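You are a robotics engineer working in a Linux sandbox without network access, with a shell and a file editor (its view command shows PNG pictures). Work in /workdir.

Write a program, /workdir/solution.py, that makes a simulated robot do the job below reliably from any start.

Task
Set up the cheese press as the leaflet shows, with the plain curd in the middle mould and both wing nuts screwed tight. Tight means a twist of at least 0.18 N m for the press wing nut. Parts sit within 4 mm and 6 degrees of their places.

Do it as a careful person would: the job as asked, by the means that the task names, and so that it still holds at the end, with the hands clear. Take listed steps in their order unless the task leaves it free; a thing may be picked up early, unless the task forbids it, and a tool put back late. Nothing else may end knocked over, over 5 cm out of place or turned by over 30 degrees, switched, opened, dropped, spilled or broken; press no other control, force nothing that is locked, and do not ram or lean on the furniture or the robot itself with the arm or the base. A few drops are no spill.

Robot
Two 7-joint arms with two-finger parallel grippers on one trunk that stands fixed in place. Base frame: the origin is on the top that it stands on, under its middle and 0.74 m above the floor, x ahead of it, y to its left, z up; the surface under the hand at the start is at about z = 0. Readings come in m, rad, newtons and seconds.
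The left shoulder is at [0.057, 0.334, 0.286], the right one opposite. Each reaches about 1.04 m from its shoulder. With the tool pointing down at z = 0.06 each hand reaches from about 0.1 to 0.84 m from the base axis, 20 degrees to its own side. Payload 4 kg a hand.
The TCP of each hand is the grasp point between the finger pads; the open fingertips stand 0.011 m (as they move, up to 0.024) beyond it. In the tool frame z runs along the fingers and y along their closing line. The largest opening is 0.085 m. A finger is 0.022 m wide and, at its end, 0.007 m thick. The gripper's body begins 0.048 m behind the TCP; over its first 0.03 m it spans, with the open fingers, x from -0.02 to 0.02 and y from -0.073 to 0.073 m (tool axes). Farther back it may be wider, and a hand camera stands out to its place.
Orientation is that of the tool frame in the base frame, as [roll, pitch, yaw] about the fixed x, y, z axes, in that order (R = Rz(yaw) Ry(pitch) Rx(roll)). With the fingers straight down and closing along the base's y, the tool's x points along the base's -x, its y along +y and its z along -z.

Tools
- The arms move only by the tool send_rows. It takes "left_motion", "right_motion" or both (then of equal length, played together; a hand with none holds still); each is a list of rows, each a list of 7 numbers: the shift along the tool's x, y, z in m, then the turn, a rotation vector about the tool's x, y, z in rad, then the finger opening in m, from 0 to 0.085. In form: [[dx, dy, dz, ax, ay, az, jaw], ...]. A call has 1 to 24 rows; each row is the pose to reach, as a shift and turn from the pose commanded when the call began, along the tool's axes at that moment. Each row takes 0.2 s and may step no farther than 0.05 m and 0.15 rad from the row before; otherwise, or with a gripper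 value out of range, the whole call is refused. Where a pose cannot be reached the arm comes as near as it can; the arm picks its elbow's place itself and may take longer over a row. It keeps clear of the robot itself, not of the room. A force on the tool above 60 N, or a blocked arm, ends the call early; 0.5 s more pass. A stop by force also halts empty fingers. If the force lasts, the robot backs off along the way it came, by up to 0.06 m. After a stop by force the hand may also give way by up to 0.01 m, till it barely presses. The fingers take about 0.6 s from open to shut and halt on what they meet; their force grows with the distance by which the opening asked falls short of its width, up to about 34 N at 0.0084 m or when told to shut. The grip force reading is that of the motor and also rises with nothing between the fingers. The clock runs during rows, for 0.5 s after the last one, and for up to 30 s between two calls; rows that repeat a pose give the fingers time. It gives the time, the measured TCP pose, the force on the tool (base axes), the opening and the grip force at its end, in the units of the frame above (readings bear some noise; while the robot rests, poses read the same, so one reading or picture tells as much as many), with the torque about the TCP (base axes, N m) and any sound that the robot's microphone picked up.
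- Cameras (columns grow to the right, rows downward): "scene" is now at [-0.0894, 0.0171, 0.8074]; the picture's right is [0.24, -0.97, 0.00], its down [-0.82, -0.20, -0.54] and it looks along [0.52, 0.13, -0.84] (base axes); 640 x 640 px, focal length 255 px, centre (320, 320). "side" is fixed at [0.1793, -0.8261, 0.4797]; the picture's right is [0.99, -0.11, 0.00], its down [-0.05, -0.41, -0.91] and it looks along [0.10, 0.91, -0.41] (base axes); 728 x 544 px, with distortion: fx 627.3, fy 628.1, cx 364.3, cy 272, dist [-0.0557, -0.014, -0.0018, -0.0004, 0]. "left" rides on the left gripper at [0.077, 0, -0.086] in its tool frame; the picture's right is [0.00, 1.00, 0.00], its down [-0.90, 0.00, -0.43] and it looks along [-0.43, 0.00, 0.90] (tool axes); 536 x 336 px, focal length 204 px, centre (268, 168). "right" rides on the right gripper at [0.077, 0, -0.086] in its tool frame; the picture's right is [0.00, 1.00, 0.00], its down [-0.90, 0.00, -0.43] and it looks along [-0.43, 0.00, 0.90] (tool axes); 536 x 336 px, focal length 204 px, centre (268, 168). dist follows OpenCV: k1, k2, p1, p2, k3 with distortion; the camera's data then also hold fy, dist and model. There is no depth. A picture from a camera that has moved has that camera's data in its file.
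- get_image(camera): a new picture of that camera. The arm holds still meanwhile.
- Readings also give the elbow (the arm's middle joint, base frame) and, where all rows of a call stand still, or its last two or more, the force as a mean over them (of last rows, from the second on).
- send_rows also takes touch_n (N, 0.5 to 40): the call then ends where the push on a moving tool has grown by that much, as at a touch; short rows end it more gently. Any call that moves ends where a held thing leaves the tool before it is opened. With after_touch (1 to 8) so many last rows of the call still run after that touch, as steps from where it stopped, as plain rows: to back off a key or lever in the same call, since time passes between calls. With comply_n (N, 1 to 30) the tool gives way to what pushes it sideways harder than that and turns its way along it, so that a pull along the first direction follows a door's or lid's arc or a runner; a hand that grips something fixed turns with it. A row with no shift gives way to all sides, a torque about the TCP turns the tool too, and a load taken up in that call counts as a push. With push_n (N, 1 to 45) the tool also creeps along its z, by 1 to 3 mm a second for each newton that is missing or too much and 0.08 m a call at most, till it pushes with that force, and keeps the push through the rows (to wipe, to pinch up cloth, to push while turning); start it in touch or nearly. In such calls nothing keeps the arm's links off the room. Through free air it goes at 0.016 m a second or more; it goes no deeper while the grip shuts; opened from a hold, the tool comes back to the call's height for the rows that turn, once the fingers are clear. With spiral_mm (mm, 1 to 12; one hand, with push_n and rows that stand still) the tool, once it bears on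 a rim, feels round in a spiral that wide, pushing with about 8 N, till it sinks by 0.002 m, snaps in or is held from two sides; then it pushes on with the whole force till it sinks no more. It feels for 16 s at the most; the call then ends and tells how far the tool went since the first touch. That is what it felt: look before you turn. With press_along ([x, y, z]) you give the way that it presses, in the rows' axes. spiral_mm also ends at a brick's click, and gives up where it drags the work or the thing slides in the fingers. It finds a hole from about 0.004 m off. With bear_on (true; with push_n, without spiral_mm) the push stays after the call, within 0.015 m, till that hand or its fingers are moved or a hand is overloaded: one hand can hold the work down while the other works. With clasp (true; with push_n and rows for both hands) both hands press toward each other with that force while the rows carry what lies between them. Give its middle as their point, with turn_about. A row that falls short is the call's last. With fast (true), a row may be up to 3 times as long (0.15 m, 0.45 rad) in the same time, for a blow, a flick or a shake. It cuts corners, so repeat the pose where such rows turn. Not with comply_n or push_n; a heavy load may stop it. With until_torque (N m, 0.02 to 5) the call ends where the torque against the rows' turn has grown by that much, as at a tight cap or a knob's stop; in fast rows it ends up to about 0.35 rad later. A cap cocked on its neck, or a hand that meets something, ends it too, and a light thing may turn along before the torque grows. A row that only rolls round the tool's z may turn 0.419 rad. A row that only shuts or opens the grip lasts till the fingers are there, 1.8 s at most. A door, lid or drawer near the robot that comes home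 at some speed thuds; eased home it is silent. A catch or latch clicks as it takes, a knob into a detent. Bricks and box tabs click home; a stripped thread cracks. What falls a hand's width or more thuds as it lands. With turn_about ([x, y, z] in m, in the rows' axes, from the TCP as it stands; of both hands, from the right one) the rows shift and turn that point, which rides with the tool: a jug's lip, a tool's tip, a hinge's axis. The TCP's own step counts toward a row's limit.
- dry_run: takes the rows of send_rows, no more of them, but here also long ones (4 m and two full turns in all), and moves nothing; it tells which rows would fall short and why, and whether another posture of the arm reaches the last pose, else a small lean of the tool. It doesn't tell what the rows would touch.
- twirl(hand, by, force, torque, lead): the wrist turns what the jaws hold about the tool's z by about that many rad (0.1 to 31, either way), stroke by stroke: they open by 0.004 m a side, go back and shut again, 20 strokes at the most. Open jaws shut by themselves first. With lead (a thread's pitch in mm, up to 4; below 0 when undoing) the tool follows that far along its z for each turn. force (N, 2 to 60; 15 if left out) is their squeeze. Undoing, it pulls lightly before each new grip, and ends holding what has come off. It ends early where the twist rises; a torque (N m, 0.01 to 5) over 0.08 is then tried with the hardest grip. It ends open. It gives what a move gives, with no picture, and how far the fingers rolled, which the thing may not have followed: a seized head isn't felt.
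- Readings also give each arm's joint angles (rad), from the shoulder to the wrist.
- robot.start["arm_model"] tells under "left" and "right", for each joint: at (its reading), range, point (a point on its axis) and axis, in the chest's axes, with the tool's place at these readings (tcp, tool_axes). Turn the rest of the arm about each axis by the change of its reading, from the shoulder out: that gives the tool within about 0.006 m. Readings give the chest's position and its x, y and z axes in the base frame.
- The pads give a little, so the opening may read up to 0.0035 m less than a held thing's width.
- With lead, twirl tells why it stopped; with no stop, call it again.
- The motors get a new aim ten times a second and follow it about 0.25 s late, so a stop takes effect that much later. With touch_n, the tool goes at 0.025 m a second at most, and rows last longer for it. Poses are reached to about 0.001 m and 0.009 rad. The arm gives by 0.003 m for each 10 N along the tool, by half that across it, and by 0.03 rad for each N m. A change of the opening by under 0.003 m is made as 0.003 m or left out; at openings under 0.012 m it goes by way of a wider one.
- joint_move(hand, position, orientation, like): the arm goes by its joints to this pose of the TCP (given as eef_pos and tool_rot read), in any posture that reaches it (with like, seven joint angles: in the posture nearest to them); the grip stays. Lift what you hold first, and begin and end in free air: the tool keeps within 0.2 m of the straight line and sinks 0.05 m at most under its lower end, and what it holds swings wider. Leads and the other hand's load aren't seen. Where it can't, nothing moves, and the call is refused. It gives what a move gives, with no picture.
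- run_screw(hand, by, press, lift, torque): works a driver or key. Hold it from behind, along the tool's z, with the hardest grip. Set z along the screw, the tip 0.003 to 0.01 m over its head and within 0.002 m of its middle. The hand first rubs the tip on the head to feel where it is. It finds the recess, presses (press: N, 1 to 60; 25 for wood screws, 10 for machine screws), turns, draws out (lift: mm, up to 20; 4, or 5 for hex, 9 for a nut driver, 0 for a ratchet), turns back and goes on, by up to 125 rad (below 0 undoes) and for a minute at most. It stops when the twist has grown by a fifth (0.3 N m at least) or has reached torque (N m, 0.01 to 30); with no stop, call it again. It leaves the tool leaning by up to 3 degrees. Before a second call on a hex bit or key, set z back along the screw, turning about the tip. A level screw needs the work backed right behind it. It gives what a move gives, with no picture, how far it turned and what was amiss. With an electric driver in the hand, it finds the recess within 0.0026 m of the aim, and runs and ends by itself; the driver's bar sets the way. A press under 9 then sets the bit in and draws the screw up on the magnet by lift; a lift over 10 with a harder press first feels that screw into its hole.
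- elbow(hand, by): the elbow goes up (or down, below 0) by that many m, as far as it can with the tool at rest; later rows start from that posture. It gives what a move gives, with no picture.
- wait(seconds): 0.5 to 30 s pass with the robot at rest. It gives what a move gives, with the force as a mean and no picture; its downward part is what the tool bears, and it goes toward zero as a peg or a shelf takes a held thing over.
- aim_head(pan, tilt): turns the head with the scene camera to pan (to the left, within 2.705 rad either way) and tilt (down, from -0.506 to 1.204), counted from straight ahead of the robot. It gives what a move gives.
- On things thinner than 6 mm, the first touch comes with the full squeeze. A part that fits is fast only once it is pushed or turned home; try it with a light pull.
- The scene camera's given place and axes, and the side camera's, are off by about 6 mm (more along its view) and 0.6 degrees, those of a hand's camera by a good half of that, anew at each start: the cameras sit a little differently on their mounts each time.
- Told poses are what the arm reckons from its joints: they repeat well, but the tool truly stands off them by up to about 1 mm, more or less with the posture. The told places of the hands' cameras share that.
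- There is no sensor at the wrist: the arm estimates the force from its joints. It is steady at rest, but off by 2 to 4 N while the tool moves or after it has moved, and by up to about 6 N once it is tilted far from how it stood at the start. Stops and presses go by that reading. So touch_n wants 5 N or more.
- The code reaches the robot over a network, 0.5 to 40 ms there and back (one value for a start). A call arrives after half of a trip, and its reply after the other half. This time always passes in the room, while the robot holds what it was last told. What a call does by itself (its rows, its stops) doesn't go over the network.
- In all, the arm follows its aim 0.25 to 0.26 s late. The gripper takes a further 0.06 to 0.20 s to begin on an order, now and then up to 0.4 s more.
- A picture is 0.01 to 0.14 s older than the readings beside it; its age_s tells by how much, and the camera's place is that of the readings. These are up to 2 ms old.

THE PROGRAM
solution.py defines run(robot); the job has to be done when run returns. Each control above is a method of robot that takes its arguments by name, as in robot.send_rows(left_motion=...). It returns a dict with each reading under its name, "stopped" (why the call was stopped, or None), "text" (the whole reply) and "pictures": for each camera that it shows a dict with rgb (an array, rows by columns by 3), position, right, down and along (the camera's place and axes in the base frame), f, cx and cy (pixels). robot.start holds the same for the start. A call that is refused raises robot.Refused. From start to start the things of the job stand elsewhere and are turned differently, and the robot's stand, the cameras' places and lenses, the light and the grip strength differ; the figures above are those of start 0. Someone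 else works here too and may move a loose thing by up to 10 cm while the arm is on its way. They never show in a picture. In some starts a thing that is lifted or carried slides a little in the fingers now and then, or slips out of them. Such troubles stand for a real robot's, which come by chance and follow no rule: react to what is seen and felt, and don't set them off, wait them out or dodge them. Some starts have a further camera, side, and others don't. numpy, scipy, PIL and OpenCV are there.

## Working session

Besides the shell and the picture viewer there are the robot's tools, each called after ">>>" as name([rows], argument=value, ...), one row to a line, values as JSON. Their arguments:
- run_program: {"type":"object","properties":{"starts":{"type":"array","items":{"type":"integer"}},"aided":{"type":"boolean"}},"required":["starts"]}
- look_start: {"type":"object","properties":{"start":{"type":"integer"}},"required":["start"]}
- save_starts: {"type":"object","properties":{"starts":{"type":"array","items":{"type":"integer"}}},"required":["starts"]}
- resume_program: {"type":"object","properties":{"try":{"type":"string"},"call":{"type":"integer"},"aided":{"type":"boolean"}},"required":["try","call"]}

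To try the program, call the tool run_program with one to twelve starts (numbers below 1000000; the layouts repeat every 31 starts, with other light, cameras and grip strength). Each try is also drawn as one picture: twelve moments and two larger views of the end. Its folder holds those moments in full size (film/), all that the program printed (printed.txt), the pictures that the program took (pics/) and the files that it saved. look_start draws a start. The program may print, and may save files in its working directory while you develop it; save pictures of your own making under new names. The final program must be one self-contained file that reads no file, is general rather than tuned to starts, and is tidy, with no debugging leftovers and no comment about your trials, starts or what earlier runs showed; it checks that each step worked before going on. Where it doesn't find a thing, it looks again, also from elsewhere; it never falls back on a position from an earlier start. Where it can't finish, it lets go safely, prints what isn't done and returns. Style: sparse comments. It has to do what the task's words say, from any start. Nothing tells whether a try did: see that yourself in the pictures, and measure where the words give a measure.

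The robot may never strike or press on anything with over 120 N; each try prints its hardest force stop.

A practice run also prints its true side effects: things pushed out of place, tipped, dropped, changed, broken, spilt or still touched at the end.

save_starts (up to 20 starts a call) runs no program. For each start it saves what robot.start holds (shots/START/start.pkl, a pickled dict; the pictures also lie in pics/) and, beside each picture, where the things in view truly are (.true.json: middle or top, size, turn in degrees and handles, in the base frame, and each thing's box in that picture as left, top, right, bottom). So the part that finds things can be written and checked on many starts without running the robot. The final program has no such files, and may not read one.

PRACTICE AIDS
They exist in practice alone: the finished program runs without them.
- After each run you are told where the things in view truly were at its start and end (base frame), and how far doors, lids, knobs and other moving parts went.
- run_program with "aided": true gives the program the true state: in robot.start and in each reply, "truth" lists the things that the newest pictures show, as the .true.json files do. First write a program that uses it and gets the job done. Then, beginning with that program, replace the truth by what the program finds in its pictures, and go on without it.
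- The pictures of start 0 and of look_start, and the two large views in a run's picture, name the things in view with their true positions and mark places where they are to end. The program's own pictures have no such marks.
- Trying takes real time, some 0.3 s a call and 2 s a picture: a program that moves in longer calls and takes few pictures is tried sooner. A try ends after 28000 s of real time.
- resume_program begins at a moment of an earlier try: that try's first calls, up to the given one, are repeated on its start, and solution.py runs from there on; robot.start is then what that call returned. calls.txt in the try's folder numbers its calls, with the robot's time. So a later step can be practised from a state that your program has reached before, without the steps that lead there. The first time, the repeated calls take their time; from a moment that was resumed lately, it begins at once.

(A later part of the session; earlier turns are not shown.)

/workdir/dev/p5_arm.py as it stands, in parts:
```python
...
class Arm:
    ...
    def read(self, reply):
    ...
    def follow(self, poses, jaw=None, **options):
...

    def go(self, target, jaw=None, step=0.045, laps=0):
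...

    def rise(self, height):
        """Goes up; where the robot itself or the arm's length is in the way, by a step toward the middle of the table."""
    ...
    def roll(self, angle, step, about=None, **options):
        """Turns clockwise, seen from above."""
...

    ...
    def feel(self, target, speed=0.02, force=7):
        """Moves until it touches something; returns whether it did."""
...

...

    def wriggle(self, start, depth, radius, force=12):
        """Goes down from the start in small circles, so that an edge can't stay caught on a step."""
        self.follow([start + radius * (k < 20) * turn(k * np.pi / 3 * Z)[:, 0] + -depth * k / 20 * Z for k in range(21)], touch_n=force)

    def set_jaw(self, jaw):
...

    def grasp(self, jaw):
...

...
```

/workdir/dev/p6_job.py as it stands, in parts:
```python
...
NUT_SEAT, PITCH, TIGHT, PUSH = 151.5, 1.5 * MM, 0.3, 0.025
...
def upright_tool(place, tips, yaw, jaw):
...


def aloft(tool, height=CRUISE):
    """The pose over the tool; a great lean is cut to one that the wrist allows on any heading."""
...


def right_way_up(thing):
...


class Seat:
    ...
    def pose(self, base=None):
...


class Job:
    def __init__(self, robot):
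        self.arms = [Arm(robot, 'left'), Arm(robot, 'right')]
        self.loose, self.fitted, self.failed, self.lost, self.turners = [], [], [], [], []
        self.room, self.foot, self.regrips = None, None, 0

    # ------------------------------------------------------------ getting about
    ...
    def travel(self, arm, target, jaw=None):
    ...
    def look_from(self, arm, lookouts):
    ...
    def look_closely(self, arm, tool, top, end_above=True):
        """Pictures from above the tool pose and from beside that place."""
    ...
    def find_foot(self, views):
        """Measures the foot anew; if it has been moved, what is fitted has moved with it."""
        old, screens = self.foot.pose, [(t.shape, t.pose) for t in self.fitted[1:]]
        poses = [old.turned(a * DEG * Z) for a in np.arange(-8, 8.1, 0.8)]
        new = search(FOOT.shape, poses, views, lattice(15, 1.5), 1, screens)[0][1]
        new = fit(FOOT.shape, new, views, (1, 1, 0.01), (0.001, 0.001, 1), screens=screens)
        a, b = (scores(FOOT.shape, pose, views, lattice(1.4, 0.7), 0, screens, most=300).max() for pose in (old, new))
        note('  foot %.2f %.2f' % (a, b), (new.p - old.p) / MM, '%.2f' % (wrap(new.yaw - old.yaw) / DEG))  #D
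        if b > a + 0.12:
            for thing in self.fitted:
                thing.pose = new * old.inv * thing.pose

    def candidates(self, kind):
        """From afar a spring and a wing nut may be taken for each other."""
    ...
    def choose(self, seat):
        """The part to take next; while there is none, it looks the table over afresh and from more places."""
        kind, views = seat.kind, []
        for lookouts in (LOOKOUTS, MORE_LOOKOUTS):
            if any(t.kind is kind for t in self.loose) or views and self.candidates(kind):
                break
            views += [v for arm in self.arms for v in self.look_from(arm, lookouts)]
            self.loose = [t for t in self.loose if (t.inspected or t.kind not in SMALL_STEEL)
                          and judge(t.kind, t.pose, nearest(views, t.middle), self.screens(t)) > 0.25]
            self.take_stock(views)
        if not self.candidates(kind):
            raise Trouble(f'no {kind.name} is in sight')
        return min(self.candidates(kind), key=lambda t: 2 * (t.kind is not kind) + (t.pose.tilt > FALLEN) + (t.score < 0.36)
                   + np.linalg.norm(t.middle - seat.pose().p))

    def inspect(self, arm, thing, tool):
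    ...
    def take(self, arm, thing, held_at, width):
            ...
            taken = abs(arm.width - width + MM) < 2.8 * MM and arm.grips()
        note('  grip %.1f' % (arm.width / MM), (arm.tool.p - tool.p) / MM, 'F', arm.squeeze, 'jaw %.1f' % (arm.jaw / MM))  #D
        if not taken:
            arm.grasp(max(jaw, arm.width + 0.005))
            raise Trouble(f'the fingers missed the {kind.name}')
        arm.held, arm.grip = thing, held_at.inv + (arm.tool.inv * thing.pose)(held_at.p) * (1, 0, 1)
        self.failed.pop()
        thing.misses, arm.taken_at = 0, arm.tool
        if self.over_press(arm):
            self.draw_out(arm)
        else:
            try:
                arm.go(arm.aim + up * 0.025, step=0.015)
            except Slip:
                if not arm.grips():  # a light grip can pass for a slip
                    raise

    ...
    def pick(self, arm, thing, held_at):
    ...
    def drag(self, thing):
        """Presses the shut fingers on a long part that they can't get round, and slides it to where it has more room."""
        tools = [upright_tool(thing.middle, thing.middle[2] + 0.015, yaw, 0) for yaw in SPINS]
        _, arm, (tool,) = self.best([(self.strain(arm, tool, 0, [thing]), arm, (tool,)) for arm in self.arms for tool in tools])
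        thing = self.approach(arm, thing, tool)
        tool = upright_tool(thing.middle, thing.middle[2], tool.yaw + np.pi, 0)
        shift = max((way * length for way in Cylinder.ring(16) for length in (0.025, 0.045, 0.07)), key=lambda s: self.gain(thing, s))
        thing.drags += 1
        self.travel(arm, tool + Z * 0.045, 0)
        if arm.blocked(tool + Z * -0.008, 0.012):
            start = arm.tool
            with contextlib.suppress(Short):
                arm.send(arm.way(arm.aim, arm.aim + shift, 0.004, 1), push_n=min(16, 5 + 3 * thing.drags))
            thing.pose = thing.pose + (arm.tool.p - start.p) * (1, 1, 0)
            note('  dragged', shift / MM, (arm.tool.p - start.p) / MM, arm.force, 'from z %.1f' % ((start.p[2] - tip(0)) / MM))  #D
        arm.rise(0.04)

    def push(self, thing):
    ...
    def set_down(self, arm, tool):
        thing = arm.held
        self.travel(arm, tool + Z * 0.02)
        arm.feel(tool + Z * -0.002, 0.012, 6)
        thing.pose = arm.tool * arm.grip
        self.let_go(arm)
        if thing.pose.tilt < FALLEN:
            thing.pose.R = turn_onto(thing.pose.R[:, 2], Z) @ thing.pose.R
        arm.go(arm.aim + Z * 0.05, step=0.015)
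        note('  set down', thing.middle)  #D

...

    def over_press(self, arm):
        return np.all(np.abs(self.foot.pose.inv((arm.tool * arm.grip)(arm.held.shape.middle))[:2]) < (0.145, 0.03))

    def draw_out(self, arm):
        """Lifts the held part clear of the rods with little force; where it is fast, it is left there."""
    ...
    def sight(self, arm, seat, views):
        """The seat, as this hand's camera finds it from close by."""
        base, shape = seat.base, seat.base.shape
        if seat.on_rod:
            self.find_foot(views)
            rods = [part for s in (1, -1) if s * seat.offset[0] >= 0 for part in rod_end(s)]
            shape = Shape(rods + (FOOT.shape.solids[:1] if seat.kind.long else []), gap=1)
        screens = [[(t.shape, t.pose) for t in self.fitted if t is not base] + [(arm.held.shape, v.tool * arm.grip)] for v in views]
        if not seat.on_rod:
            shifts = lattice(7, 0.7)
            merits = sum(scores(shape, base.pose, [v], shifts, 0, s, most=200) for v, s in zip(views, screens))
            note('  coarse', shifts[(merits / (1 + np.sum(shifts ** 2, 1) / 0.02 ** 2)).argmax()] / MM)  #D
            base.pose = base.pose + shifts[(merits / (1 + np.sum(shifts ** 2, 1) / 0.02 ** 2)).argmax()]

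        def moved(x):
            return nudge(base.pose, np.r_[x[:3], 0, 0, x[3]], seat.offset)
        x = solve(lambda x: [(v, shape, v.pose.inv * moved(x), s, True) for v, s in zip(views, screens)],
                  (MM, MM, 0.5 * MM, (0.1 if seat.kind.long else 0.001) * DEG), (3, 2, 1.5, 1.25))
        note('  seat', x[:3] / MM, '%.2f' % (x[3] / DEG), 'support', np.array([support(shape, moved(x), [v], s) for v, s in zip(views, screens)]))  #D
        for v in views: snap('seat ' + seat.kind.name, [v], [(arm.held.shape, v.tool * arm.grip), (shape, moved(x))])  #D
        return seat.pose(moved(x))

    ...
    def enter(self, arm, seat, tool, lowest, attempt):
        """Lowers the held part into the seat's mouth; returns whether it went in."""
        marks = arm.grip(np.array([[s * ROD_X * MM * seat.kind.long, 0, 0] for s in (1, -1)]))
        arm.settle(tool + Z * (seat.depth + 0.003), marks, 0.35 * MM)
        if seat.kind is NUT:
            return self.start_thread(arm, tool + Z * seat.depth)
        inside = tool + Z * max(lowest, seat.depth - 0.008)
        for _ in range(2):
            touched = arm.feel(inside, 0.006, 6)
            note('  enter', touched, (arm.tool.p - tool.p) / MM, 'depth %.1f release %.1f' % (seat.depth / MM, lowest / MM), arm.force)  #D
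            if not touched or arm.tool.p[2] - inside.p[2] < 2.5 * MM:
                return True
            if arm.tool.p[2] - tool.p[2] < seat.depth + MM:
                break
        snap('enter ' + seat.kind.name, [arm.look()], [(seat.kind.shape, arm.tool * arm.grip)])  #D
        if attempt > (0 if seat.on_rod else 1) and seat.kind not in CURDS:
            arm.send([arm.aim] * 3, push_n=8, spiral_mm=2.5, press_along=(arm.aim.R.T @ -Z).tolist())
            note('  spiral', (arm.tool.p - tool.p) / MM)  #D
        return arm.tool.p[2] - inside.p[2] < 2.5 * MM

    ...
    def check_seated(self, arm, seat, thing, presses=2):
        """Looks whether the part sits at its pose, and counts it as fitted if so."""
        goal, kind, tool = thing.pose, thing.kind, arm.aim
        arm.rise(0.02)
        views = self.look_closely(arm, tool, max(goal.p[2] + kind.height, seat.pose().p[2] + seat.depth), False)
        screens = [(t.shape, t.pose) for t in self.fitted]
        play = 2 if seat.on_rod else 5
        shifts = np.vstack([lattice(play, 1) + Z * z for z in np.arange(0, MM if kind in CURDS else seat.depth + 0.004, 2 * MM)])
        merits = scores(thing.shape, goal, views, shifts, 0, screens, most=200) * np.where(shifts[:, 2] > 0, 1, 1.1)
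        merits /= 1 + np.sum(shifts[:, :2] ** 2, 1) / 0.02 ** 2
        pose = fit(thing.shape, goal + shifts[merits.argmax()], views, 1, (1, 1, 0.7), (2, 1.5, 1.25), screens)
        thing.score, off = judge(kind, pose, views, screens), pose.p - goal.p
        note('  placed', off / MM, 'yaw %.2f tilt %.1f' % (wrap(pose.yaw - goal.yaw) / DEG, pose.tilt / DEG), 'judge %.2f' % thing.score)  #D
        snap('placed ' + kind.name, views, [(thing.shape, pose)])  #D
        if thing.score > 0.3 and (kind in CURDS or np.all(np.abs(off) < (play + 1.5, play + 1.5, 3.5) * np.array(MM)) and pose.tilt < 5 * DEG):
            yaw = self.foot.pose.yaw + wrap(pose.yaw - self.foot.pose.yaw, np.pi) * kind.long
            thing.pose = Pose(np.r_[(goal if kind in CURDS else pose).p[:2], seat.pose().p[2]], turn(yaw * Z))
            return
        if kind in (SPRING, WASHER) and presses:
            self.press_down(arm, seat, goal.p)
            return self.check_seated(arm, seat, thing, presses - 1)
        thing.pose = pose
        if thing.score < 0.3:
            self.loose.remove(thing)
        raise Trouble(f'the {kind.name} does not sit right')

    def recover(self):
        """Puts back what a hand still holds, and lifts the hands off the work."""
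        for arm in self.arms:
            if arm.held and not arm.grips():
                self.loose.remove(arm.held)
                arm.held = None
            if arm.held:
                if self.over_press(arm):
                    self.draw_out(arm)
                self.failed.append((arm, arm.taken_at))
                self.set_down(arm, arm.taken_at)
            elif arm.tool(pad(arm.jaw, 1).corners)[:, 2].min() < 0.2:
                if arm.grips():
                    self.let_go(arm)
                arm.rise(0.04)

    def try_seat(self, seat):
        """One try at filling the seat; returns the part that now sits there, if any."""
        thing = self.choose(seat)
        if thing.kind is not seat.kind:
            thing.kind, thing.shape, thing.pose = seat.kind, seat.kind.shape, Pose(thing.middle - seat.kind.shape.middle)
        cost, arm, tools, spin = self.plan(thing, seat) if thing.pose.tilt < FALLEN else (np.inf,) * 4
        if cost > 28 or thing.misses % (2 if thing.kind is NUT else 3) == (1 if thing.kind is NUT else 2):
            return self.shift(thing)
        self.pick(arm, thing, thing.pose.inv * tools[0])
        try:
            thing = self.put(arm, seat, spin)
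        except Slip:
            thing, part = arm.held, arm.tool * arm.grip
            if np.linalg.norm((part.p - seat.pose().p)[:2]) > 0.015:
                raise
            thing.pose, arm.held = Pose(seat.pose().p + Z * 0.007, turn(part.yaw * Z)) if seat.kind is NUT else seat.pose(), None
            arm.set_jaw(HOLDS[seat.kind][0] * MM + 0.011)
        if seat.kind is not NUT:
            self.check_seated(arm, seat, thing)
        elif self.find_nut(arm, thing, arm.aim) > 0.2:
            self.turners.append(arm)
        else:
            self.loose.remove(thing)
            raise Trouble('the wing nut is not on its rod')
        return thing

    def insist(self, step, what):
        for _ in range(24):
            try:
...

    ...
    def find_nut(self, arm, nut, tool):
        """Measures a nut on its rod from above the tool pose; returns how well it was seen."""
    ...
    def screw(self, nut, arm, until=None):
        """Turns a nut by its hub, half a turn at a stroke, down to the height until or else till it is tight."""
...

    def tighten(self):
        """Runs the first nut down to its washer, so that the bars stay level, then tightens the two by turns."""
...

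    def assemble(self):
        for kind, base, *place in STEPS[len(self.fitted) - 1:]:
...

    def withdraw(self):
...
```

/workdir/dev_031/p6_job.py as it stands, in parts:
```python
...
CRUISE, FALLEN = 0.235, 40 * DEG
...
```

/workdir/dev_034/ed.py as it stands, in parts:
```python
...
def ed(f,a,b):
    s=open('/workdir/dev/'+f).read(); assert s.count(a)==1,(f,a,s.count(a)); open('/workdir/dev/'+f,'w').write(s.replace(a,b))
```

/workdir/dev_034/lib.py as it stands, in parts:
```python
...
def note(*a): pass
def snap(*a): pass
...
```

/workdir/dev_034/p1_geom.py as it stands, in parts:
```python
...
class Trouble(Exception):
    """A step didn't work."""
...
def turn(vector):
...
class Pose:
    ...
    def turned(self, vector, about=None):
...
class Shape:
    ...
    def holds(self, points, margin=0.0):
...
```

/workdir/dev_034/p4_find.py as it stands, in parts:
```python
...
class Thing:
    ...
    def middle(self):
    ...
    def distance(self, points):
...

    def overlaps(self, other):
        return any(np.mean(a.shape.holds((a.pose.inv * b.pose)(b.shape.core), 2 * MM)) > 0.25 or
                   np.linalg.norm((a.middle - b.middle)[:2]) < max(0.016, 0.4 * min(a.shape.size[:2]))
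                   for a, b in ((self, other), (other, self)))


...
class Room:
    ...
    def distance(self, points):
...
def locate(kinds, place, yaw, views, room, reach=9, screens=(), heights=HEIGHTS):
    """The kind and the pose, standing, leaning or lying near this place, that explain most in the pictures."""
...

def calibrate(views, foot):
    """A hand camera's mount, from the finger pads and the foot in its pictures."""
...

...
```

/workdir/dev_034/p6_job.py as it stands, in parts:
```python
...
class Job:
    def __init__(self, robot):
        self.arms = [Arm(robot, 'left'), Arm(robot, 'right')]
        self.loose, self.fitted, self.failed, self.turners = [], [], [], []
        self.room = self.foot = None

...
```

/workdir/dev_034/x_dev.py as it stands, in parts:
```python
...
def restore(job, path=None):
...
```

```bash
cd /workdir && cat > /tmp/w/e2.py <<'E'
from dev.ed import ed
J='p6_job.py'
ed(J,"            self.find_foot(views)\n            rods","            rods")
ed(J,"""            note('  coarse', shifts[(merits / (1 + np.sum(shifts ** 2, 1) / 0.02 ** 2)).argmax()] / MM)  #D
            base.pose = base.pose + shifts[(merits / (1 + np.sum(shifts ** 2, 1) / 0.02 ** 2)).argmax()]
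""","""            note('  coarse', shifts[merits.argmax()] / MM, '%.2f' % (merits.max() / merits[np.linalg.norm(shifts, axis=1) < 1.6 * MM].max()))  #D
            if merits.max() > 1.08 * merits[np.linalg.norm(shifts, axis=1) < 1.6 * MM].max():
                base.pose = base.pose + shifts[merits.argmax()]
""")
ed(J,"        self.room, self.foot, self.regrips = None, None, 0\n","        self.room, self.foot, self.upset, self.regrips, self.restarts = None, None, None, 0, 0\n")
ed(J,"""        if b > a + 0.12:
            for thing in self.fitted:
                thing.pose = new * old.inv * thing.pose
""",'''        snap('foot', views, [(FOOT.shape, new)])  #D
        if b > a + 0.08:
            for thing in self.fitted:
                thing.pose = new * old.inv * thing.pose

    def lose(self, thing):
        self.loose.remove(thing)
        self.lost.append(thing)

    def review(self, arm):
        """After a mishap: sees whether the press has moved, and looks for a lost part round the place where it was last."""
        self.upset, lost, views = None, self.lost and self.lost.pop(), []
        if lost:
            tool = aloft(arm.aim)
            with contextlib.suppress(Short):
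                views = self.look_closely(arm, tool + (lost.middle - tool.p) * (1, 1, 0), min(0.17, lost.middle[2]))
        x, y, _ = self.foot.pose.p
        over_press = self.look_from(arm, [(x - 0.06, (y + aside) * arm.side, 15) for aside in (0.07, -0.07)])
        self.find_foot(over_press)
        if lost:
            self.loose += [right_way_up(t) for t in retrace(lost, views + over_press, self.loose + self.fitted, self.room)]
            note('  retraced', [(t.kind.name, t.middle / MM, round(t.pose.tilt / DEG), round(t.pose.yaw / DEG), round(t.score, 2)) for t in self.loose[-1:]])  #D
            snap('retrace', views + over_press, [(t.shape, t.pose) for t in self.loose[-1:]])  #D
''')
ed('p4_find.py','''    def overlaps(self, other):
        return any(np.mean(a.shape.holds((a.pose.inv * b.pose)(b.shape.core), 2 * MM)) > 0.25 or
                   np.linalg.norm((a.middle - b.middle)[:2]) < max(0.016, 0.4 * min(a.shape.size[:2]))
                   for a, b in ((self, other), (other, self)))
''','''    def enters(self, other, margin=0.0):
        return any(np.mean(a.shape.holds((a.pose.inv * b.pose)(b.shape.core), margin)) > 0.25 for a, b in ((self, other), (other, self)))

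    def overlaps(self, other):
        reach = max(0.016, *(0.4 * min(t.shape.size[:2]) for t in (self, other)))
        return self.enters(other, 2 * MM) or np.linalg.norm((self.middle - other.middle)[:2]) < reach
''')
ed('p4_find.py','''def calibrate(views, foot):''','''def retrace(lost, views, others, room):
    """Looks for a part round the place where it left the fingers, also on top of other things."""
    kind, place = lost.kind, lost.middle * (1, 1, 0)
    column = np.vstack([lattice(60, 20) + place + z * Z for z in np.arange(0.01, 0.17, 0.02)])
    others = [t for t in others if t.distance(column) < 0.029]
    top = max([BOARD_TOP] + [t.pose(t.shape.solids[0].corners)[:, 2].max() for t in others])
    screens, heights = [(t.shape, t.pose) for t in others], np.arange(0, top + 0.012, 0.005)
    hopes = [locate([kind], place + shift, lost.pose.yaw + angle * DEG, views, room, 14, screens, heights)
             for shift in lattice(28, 28) for angle in (range(-32, 33, 8) if kind.long else [0])]
    return sorted((t for t in hopes if t.score > 0.42 and not any(map(t.enters, others))), key=lambda t: t.score)[-1:]


def calibrate(views, foot):''')
ed(J,"""        thing.pose = pose
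        if thing.score < 0.3:
            self.loose.remove(thing)
""","""        if thing.score < 0.3:
            self.lose(thing)
        else:
            thing.pose = pose
""")
ed(J,"""                self.loose.remove(arm.held)
                arm.held = None
""","""                arm.held.pose, self.upset = arm.tool * arm.grip, arm
                self.lose(arm.held)
                arm.held = None
""")
ed(J,'''        thing = self.choose(seat)
        if thing.kind is not seat.kind:''','''        if self.upset:
            self.review(self.upset)
        thing = self.choose(seat)
        if thing.kind is not seat.kind:''')
ed(J,'''        self.pick(arm, thing, thing.pose.inv * tools[0])
        try:''','''        self.pick(arm, thing, thing.pose.inv * tools[0])
        self.upset = arm
        try:''')
ed(J,'''        if seat.kind is not NUT:
            self.check_seated(arm, seat, thing)
        elif self.find_nut(arm, thing, arm.aim) > 0.2:
            self.turners.append(arm)
        else:
            self.loose.remove(thing)
            raise Trouble('the wing nut is not on its rod')
        return thing
''','''        if seat.kind is NUT:
            self.run_down(arm, thing)
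        else:
            self.check_seated(arm, seat, thing)
        self.upset = None
        return thing
''')
ed(J,'''        return min(self.candidates(kind), key=lambda t: 2 * (t.kind is not kind) + (t.pose.tilt > FALLEN) + (t.score < 0.36)
                   + np.linalg.norm(t.middle - seat.pose().p))
''','''        return min(self.candidates(kind), key=lambda t: 2 * (t.kind is not kind) + (t.pose.tilt > FALLEN) + (t.score < 0.36)
                   + np.linalg.norm(t.middle - seat.pose().p) - 1.5 * self.over_press(t.middle))
''')
ed(J,'''    def over_press(self, arm):
        return np.all(np.abs(self.foot.pose.inv((arm.tool * arm.grip)(arm.held.shape.middle))[:2]) < (0.145, 0.03))
''','''    def over_press(self, point):
        return np.all(np.abs(self.foot.pose.inv(point)[:2]) < (0.145, 0.035))
''')
ed(J,'''        if self.over_press(arm):
            self.draw_out(arm)
        else:
            try:''','''        if self.over_press(thing.middle):
            self.draw_out(arm)
        else:
            try:''')
ed(J,'''                if self.over_press(arm):
                    self.draw_out(arm)
                self.failed''','''                if self.over_press((arm.tool * arm.grip).p):
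                    self.draw_out(arm)
                self.failed''')
ed(J,"        self.travel(arm, tool + Z * 0.02)\n        arm.feel(tool + Z * -0.002, 0.012, 6)","        self.travel(arm, tool + Z * 0.03)\n        arm.feel(tool + Z * -0.002, 0.012, 6)")
E
./py /tmp/w/e2.py; sed -n '/def start_thread/,/def assemble/p' dev/p6_job.py | head -5
```

```text
    def start_thread(self, arm, tool):
        """Turns the held nut on the rod's end; returns whether a light pull shows that the thread has it."""
        touched = arm.feel(tool + Z * -0.005, 0.005, 5)
        note('  on rod', touched, (arm.tool.p - tool.p) / MM)  #D
        arm.roll(np.clip(2.2 - arm.side * arm.joints[6], 0.2, 3.05), 0.14, (arm.aim * arm.grip).p, push_n=5)
```

```bash
cd /workdir && cat > /tmp/w/e3.py <<'E'
from dev.ed import ed
J='p6_job.py'
ed(J,"self.loose, self.fitted, self.failed, self.lost, self.turners = [], [], [], [], []","self.loose, self.fitted, self.failed, self.turners = [], [], [], []")
ed(J,"        self.room, self.foot, self.upset, self.regrips, self.restarts = None, None, None, 0, 0\n","        self.room = self.foot = self.lost = self.upset = None\n        self.regrips = self.restarts = 0\n")
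ed(J,"        self.lost.append(thing)\n","        self.lost = thing\n")
ed(J,"        self.upset, lost, views = None, self.lost and self.lost.pop(), []\n","        lost, views, self.lost, self.upset = self.lost, [], None, None\n")
ed(J,'''        touched = arm.feel(tool + Z * -0.005, 0.005, 5)
        note('  on rod', touched, (arm.tool.p - tool.p) / MM)  #D
''','''        arm.feel(tool + Z * -0.005, 0.005, 5)
        note('  on rod', (arm.tool.p - tool.p) / MM, 'tool tilt %.1f nut tilt %.1f' % (180 - arm.tool.tilt / DEG, (arm.tool * arm.grip).tilt / DEG))  #D
''')
ed(J,'''        start = arm.tool
        touched = arm.feel(start + Z * 0.008, 0.005, 7)
        if touched and arm.force[2] > -4:
            arm.feel(arm.aim + Z * 0.005, 0.005, 6)
        note('  pulled', touched, (arm.tool.p - start.p) / MM, arm.force)  #D
        return arm.tool.p[2] < start.p[2] + 0.0018
''','''        return arm.held_down()
''')
ed('p5_arm.py','''    def wriggle(self''','''    def held_down(self):
        """Whether what the fingers grip stands up to a light pull."""
        start = self.tool
        if self.feel(start + Z * 0.008, 0.005, 7) and self.force[2] > -4:
            self.feel(self.aim + Z * 0.005, 0.005, 6)
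        note('  pulled', (self.tool.p - start.p) / MM, self.force)  #D
        return self.tool.p[2] < start.p[2] + 0.0018

    def wriggle(self''')
s=open('/workdir/dev/'+J).read()
a=s.index("    def tighten("); b=s.index("    def assemble(")
s=s[:a]+'''    def unscrew(self, nut, arm):
        """Turns a nut back till it comes off its rod in the fingers."""
        for _ in range(8):
            if arm.side * arm.joints[6] < -0.5:
                arm.roll(np.pi, 0.4)
            arm.go(upright_tool(nut.pose.p, nut.pose.p[2] + 1.5 * MM, arm.aim.yaw + np.pi, 0.015))
            arm.grasp(0.006)
            arm.grip, angle = arm.tool.inv * nut.pose, np.clip(np.pi / 2 + arm.side * arm.joints[6], 1, np.pi)
            arm.follow([arm.aim.turned(a * Z) + Z * PITCH * a / (2 * np.pi) for a in np.linspace(0, angle, 24)[1:]])
            nut.pose = arm.tool * arm.grip
            note('    back %.2f' % angle, arm.force, arm.torque, arm.width)  #D
            if not arm.held_down():
                arm.held = nut
                raise Trouble('a wing nut was taken off again')
            arm.set_jaw(0.05)
        arm.rise(0.045)

    def stands_off(self, nut):
        return nut.pose.p[2] > self.foot.pose.p[2] + (NUT_SEAT + 2.5) * MM

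    def run_down(self, nut, arm):
        """Screws a started nut down to its washer, so that the bars stay level; one that binds on the way comes off again."""
        if self.find_nut(arm, nut, arm.aim) < 0.2:
            self.lose(nut)
            raise Trouble('the wing nut is not on its rod')
        washer = self.foot.pose.p[2] + (NUT_SEAT + 1.2) * MM
        self.insist(lambda: self.screw(nut, arm, washer), 'a wing nut is not screwed down', 4)
        if self.stands_off(nut) and self.restarts < 4:
            self.restarts += 1
            self.unscrew(nut, arm)
        self.turners.append(arm)

    def tighten(self):
        """Tightens the two nuts by turns, till one of them hardly goes further."""
        pairs = list(zip(self.fitted[-2:], self.turners))
        for k in range(1, 7):
            if self.insist(lambda: self.screw(*pairs[k % 2]), 'the wing nuts are not tight', 8) < 0.9 and k > 2:
                break
        if any(self.stands_off(nut) for nut, _ in pairs):
            raise Trouble('a wing nut binds above its washer')

'''+s[b:]
open('/workdir/dev/'+J,'w').write(s)
ed(J,"self.run_down(arm, thing)","self.run_down(thing, arm)")
ed(J,'''    def insist(self, step, what):
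        for _ in range(24):''','''    def insist(self, step, what, tries=24):
        for _ in range(tries):''')
E
./py /tmp/w/e3.py
cat > dev/x_jam.py <<'E'

def _run(robot):
    job = Job(robot); restore(job)
    nut = job.fitted.pop(); job.loose.append(nut); arm = job.turners.pop()
    arm.taken_at = Pose((0.433, -0.25, 0.008), turn(0.3 * Z)) * grasp(NUT, HOLDS[NUT][1][0], 0)
    try:
        job.run_down(nut, arm)
    except Trouble as t:
        note('TROUBLE', t); job.recover(); job.upset = arm
    job.assemble(); job.withdraw()
E
R=034_start2031/state963.pkl ./mk dev/x_dev.py dev/x_jam.py
```

```text
1948 solution.py
```

>>> resume_program(try="034_start2031", call=963)

```text
start 2031: the program ran to its end; ended at 5104 s after 1876 calls; force stops 0; side effects: none; picture: runs/037_start2031/film.png
truly, at the start (base frame, m): cheese press foot middle [0.38, 0.0, 0.088], turned -90.0 degrees; whey pan middle [0.496, 0.373, 0.014], turned -89.0 degrees; draining plate middle [0.405, 0.29, 0.016], turned -90.0 degrees; cheese mould middle [0.493, -0.155, 0.03], turned 81.0 degrees; chilli curd middle [0.415, -0.295, 0.021], turned -90.0 degrees; cheese follower middle [0.335, -0.21, 0.024], turned -90.0 degrees; cheese mould middle [0.495, -0.295, 0.03], turned -90.0 degrees; plain curd middle [0.403, -0.384, 0.021], turned -8.0 degrees; cheese follower middle [0.323, -0.335, 0.024], turned 176.0 degrees; cheese mould middle [0.495, -0.38, 0.03], turned -90.0 degrees; herb curd middle [0.415, -0.21, 0.021], turned -90.0 degrees; cheese follower middle [0.308, -0.409, 0.024], turned -34.0 degrees; wooden press bar middle [0.312, 0.27, 0.025], turned -90.0 degrees; red press bar middle [0.252, 0.27, 0.022], turned -90.0 degrees; press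 spring middle [0.178, 0.054, 0.012], turned 11.0 degrees; brass press washer middle [0.255, -0.196, 0.017], turned -90.0 degrees
truly, at the end (base frame, m): cheese press foot middle [0.38, 0.0, 0.088], turned -90.0 degrees; whey pan middle [0.381, 0.0, 0.038], turned -90.0 degrees; draining plate middle [0.381, -0.002, 0.044], turned -90.0 degrees; cheese mould middle [0.382, 0.064, 0.069], turned 110.0 degrees; cheese follower middle [0.382, 0.064, 0.094], turned -90.0 degrees; cheese mould middle [0.381, -0.068, 0.069], turned -56.0 degrees; cheese follower middle [0.382, -0.003, 0.094], turned -139.0 degrees; cheese mould middle [0.381, -0.003, 0.069], turned -16.0 degrees; cheese follower middle [0.382, -0.068, 0.094], turned -19.0 degrees; wooden press bar middle [0.381, 0.001, 0.117], turned -90.0 degrees; red press bar middle [0.381, 0.0, 0.152], turned -90.0 degrees; brass press washer middle [0.381, 0.128, 0.158], turned -60.0 degrees; press spring middle [0.38, -0.129, 0.136], turned -36.0 degrees; brass press washer middle [0.38, -0.128, 0.158], turned -75.0 degrees; press wing nut middle [0.38, 0.128, 0.175], turned 81.0 degrees; press wing nut middle [0.38, -0.128, 0.171], turned -36.0 degrees
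^
  File "solution.py", line 1848, in assemble
    thing = self.insist(lambda: self.try_seat(seat), f'the {kind.name} and the parts after it are not in place')
  File "solution.py", line 1738, in insist
    raise Trouble(what)
<run_path>.Trouble: the wing nut and the parts after it are not in place
```

```bash
cd /workdir && grep -vE "steady|there [0-9]|settle" runs/037_start2031/log.txt | sed -E 's/ +/ /g; s/np.float64//g' | cut -c1-170 | head -60
```

```text
 969 nut [0.12 0.14 0.09] z 157.2 yaw -0 judge 0.51
 976 nut [ 0.1 0.2 -1.23] z 155.9 yaw 0 judge 0.41
 987 stroke True 0.99 total 0.3 twist 0.27 w 15.6 [ 0.08 0.57 -0.28] [ 2.2 -1.2 0.3] q7 1.47
 991 stroke False 0.05 total 0.3 twist 0.17 w 15.6 [ 0.08 0.57 -0.28] [ 1.9 -0.2 0.9] q7 1.43
 995 stroke False 0.05 total 0.3 twist 0.21 w 15.6 [ 0.08 0.57 -0.28] [ 1.3 -1.1 0.3] q7 1.38
 999 stroke False 0.05 total 0.4 twist 0.16 w 15.6 [ 0.08 0.57 -0.28] [ 0.1 0.3 -0.2] q7 1.34
1003 stroke False 0.05 total 0.4 twist 0.05 w 15.6 [ 0.08 0.57 -0.28] [ 0.1 -0.7 0.4] q7 1.29
1004 stroke False 2.71 total 1.2 twist 0.00 w 15.6 [ 0.48 -0.33 -0.88] [ 3.1 -2.8 0. ] q7 -1.18
1012 stroke True 1.87 total 1.8 twist 0.06 w 15.6 [-0.62 0.17 -0.88] [ 0.1 0.5 -0.3] q7 -0.64
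1013 stroke False 1.27 total 2.2 twist 0.00 w 15.6 [-0.42 0.67 -1.28] [0.7 1.1 0. ] q7 -1.66
1021 stroke True 0.70 total 2.5 twist 0.05 w 15.6 [ 0.08 -0.23 0.12] [ 0.3 -2. 1. ] q7 0.20
1025 stroke False 2.44 total 3.2 twist 0.25 w 15.6 [-0.42 0.77 -0.48] [-1.6 2.5 -0.9] q7 -1.76
1033 stroke False 0.04 total 3.3 twist -0.08 w 15.6 [0.18 0.07 0.52] [ 1.4 -1.1 -0.5] q7 0.75
1037 stroke True 0.52 total 3.4 twist 0.15 w 15.6 [-0.12 -0.23 0.42] [ 1.2 -0.1 -0.4] q7 0.29
1041 stroke False 0.04 total 3.4 twist 0.13 w 15.6 [-0.22 -0.23 0.32] [ 2. -0.8 -1.1] q7 0.26
1045 stroke False 0.05 total 3.4 twist 0.12 w 15.6 [-0.22 -0.33 0.32] [ 1.4 -0.3 0. ] q7 0.21
1046 stroke False 2.48 total 4.2 twist 0.00 w 15.6 [-0.82 0.87 -0.28] [-1.1 2.2 2.4] q7 -1.80
1055 stroke False 3.14 total 5.2 twist 0.14 w 15.6 [-0.52 0.77 -0.88] [-1.3 3.7 1.1] q7 -1.82
1060 == wing nut [-128. 0. 151.5]
1061 plan right cost 6.2 lean 0 [ 0.38 -0.13 0.19] [0.39 1.91 0.96 1.57]
1068 seen wing nut 0.00 moved [-19.79 -19.71 -9.84] z 159.7 tilt 90.9
1068 TROUBLE the wing nut is no longer there [(0.0848, 0.0), (0.0852, 0.0)]
1094 stock []
1145 stock []
1145 TROUBLE no wing nut is in sight [(0.0848, 0.1), (0.0852, 0.1)]
1171 stock []
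1222 stock []
1222 TROUBLE no wing nut is in sight [(0.0848, 0.0), (0.0852, 0.2)]
1248 stock []
1299 stock []
1299 TROUBLE no wing nut is in sight [(0.0848, 0.1), (0.0852, 0.1)]
1325 stock []
1376 stock []
1376 TROUBLE no wing nut is in sight [(0.0848, 0.1), (0.0852, 0.1)]
1402 stock []
1453 stock []
1453 TROUBLE no wing nut is in sight [(0.0848, 0.1), (0.0852, 0.0)]
1479 stock []
1530 stock []
1530 TROUBLE no wing nut is in sight [(0.0848, 0.1), (0.0852, 0.0)]
1556 stock []
1607 stock []
1607 TROUBLE no wing nut is in sight [(0.0848, 0.0), (0.0852, 0.1)]
1633 stock []
1684 stock []
1684 TROUBLE no wing nut is in sight [(0.0848, 0.0), (0.0852, 0.0)]
1710 stock []
1761 stock []
1761 TROUBLE no wing nut is in sight [(0.0848, 0.0), (0.0852, 0.1)]
1787 stock []
1838 stock []
1838 TROUBLE no wing nut is in sight [(0.0848, 0.1), (0.0852, 0.1)]
1864 stock []
1915 stock []
1915 TROUBLE no wing nut is in sight [(0.0848, 0.1), (0.0852, 0.0)]
1941 stock []
1992 stock []
1992 TROUBLE no wing nut is in sight [(0.0848, 0.2), (0.0852, 0.0)]
2018 stock []
2069 stock []
```

```bash
cd /workdir && sed -n 1,45p runs/037_start2031/log.txt | sed -E 's/ +/ /g; s/np.float64//g' | cut -c1-130; echo; sed -n "/== tighten/,\$p" runs/034_start2031/log.txt | sed -E 's/ +/ /g' | cut -c1-130 | grep -A1 -B1 steady | head -50
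```

```text
 969 nut [0.12 0.14 0.09] z 157.2 yaw -0 judge 0.51
 976 nut [ 0.1 0.2 -1.23] z 155.9 yaw 0 judge 0.41
 981 steady [-0.09 -0.09 -0.09]
 987 steady [0.18 0.18 0.18]
 987 stroke True 0.99 total 0.3 twist 0.27 w 15.6 [ 0.08 0.57 -0.28] [ 2.2 -1.2 0.3] q7 1.47
 991 steady [0.08 0.08 0.07]
 991 stroke False 0.05 total 0.3 twist 0.17 w 15.6 [ 0.08 0.57 -0.28] [ 1.9 -0.2 0.9] q7 1.43
 995 steady [0.12 0.12 0.12]
 995 stroke False 0.05 total 0.3 twist 0.21 w 15.6 [ 0.08 0.57 -0.28] [ 1.3 -1.1 0.3] q7 1.38
 999 steady [0.07 0.07 0.08]
 999 stroke False 0.05 total 0.4 twist 0.16 w 15.6 [ 0.08 0.57 -0.28] [ 0.1 0.3 -0.2] q7 1.34
1003 steady [-0.04 -0.04 -0.04]
1003 stroke False 0.05 total 0.4 twist 0.05 w 15.6 [ 0.08 0.57 -0.28] [ 0.1 -0.7 0.4] q7 1.29
1004 stroke False 2.71 total 1.2 twist 0.00 w 15.6 [ 0.48 -0.33 -0.88] [ 3.1 -2.8 0. ] q7 -1.18
1012 steady [-0.02 -0.03 -0.03]
1012 stroke True 1.87 total 1.8 twist 0.06 w 15.6 [-0.62 0.17 -0.88] [ 0.1 0.5 -0.3] q7 -0.64
1013 stroke False 1.27 total 2.2 twist 0.00 w 15.6 [-0.42 0.67 -1.28] [0.7 1.1 0. ] q7 -1.66
1021 steady [-0.04 -0.03 -0.04]
1021 stroke True 0.70 total 2.5 twist 0.05 w 15.6 [ 0.08 -0.23 0.12] [ 0.3 -2. 1. ] q7 0.20
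1025 steady [0.16 0.16 0.15]
1025 stroke False 2.44 total 3.2 twist 0.25 w 15.6 [-0.42 0.77 -0.48] [-1.6 2.5 -0.9] q7 -1.76
1033 steady [-0.17 -0.17 -0.17]
1033 stroke False 0.04 total 3.3 twist -0.08 w 15.6 [0.18 0.07 0.52] [ 1.4 -1.1 -0.5] q7 0.75
1037 steady [0.06 0.06 0.06]
1037 stroke True 0.52 total 3.4 twist 0.15 w 15.6 [-0.12 -0.23 0.42] [ 1.2 -0.1 -0.4] q7 0.29
1041 steady [0.04 0.04 0.04]
1041 stroke False 0.04 total 3.4 twist 0.13 w 15.6 [-0.22 -0.23 0.32] [ 2. -0.8 -1.1] q7 0.26
1045 steady [0.03 0.03 0.03]
1045 stroke False 0.05 total 3.4 twist 0.12 w 15.6 [-0.22 -0.33 0.32] [ 1.4 -0.3 0. ] q7 0.21
1046 stroke False 2.48 total 4.2 twist 0.00 w 15.6 [-0.82 0.87 -0.28] [-1.1 2.2 2.4] q7 -1.80
1055 steady [0.06 0.05 0.04]
1055 stroke False 3.14 total 5.2 twist 0.14 w 15.6 [-0.52 0.77 -0.88] [-1.3 3.7 1.1] q7 -1.82
1059 steady [0. 0. 0.01]
1060 == wing nut [-128. 0. 151.5]
1061 plan right cost 6.2 lean 0 [ 0.38 -0.13 0.19] [0.39 1.91 0.96 1.57]
1068 seen wing nut 0.00 moved [-19.79 -19.71 -9.84] z 159.7 tilt 90.9
1068 there 0.00 support 0.07
1068 TROUBLE the wing nut is no longer there [(0.0848, 0.0), (0.0852, 0.0)]
1094 stock []
1145 stock []
1145 TROUBLE no wing nut is in sight [(0.0848, 0.1), (0.0852, 0.1)]
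1171 stock []
1222 stock []
1222 TROUBLE no wing nut is in sight [(0.0848, 0.0), (0.0852, 0.2)]
1248 stock []

 971 nut [-0.11 0.02 0.34] z 158.4 yaw 0 judge 0.56
 976 steady [0.12 0.11 0.13]
 980 stroke False 3.88 total 1.2 twist 0.00 w 15.6 [ 0.39 0.2 -0.48] [ 0.2 2.3 -0.3] q7 1.57
--
1022 stroke False 3.14 total 8.2 twist 0.00 w 14.4 [ 0.39 0.2 -0.28] [ 0.1 1.6 -0.7] q7 2.54
1026 steady [0.03 0.03 0.04]
1036 nut [ 0.29 0.18 -1.55] z 155.6 yaw 0 judge 0.41
1041 steady [-0.16 -0.16 -0.15]
1047 steady [0.01 0. 0. ]
1047 stroke True 0.55 total 0.2 twist 0.16 w 15.6 [ 0.14 0.05 -0.28] [ 2.5 -0.9 -0.1] q7 1.73
1051 steady [0.12 0.13 0.12]
1051 stroke False 0.05 total 0.2 twist 0.28 w 15.6 [ 0.14 0.05 -0.28] [ 3.2 -0.5 -1.2] q7 1.68
1055 steady [0.2 0.19 0.19]
1055 stroke False 0.05 total 0.2 twist 0.35 w 15.6 [ 0.14 0.05 -0.28] [ 2.5 -0.6 0.1] q7 1.64
1059 steady [0.15 0.16 0.16]
1067 nut [ 0.44 -0.44 1.74] z 153.8 yaw 22 judge 0.52
1072 steady [0.1 0.1 0.1]
1076 stroke False 3.53 total 1.1 twist 0.00 w 15.6 [ 0.07 0.02 -0.68] [-0.2 -0.8 -1.3] q7 1.36
--
1100 stroke False 3.15 total 5.1 twist 0.00 w 14.4 [-0.63 -0.58 -0.38] [-4. 0.3 -0.3] q7 2.44
1108 steady [0.04 0.04 0.07]
1108 stroke True 1.08 total 5.5 twist -0.06 w 14.4 [-0.23 0.22 -0.08] [ 1.5 -0.4 -2. ] q7 0.81
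1112 steady [0.11 0.15 0.16]
1112 stroke True 0.45 total 5.6 twist 0.05 w 14.8 [-0.23 0.32 -0.08] [0.7 0.1 0. ] q7 1.19
1116 steady [0.38 0.34 0.34]
1116 stroke True 0.00 total 5.6 twist 0.24 w 14.8 [-0.23 0.42 -0.08] [-1.1 0.3 -0.8] q7 1.20
1120 steady [0.38 0.38 0.42]
1120 stroke True 0.02 total 5.6 twist 0.28 w 15.2 [-0.03 0.22 -0.08] [ 0.1 -1.4 -1. ] q7 1.21
1124 steady [0.38 0.39 0.38]
1124 stroke True 0.00 total 5.6 twist 0.28 w 15.2 [-0.03 0.22 -0.08] [ 0.7 -1.6 -0.7] q7 1.21
1128 steady [0.34 0.35 0.36]
1128 stroke True 0.00 total 5.6 twist 0.25 w 15.2 [-0.03 0.22 -0.08] [-0.3 0.1 -0.4] q7 1.21
1132 steady [0.24 0.26 0.26]
1132 stroke True 0.00 total 5.6 twist 0.16 w 15.2 [-0.03 0.32 -0.08] [ 0.1 -0.7 -2.2] q7 1.21
1136 steady [0.44 0.42 0.42]
1136 stroke True 0.00 total 5.6 twist 0.32 w 15.2 [-0.03 0.32 -0.08] [ 0.5 -0.3 -0.7] q7 1.21
1140 steady [-0.01 0. 0. ]
1150 nut [ 0.18 0.15 -0.29] z 155.9 yaw 0 judge 0.43
1155 steady [-0.14 -0.13 -0.14]
1161 steady [0.07 0.09 0.09]
1161 stroke True 0.81 total 0.3 twist 0.23 w 14.4 [ 0.45 -1.43 2.92] [ 2.3 0.6 -0.3] q7 0.98
1165 steady [0.21 0.21 0.19]
1165 stroke False 0.04 total 0.3 twist 0.35 w 14.4 [ 0.35 -1.43 2.92] [ 1.2 -0.5 -0.2] q7 0.94
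1169 steady [0.09 0.09 0.09]
1171 end t 1533.3
```

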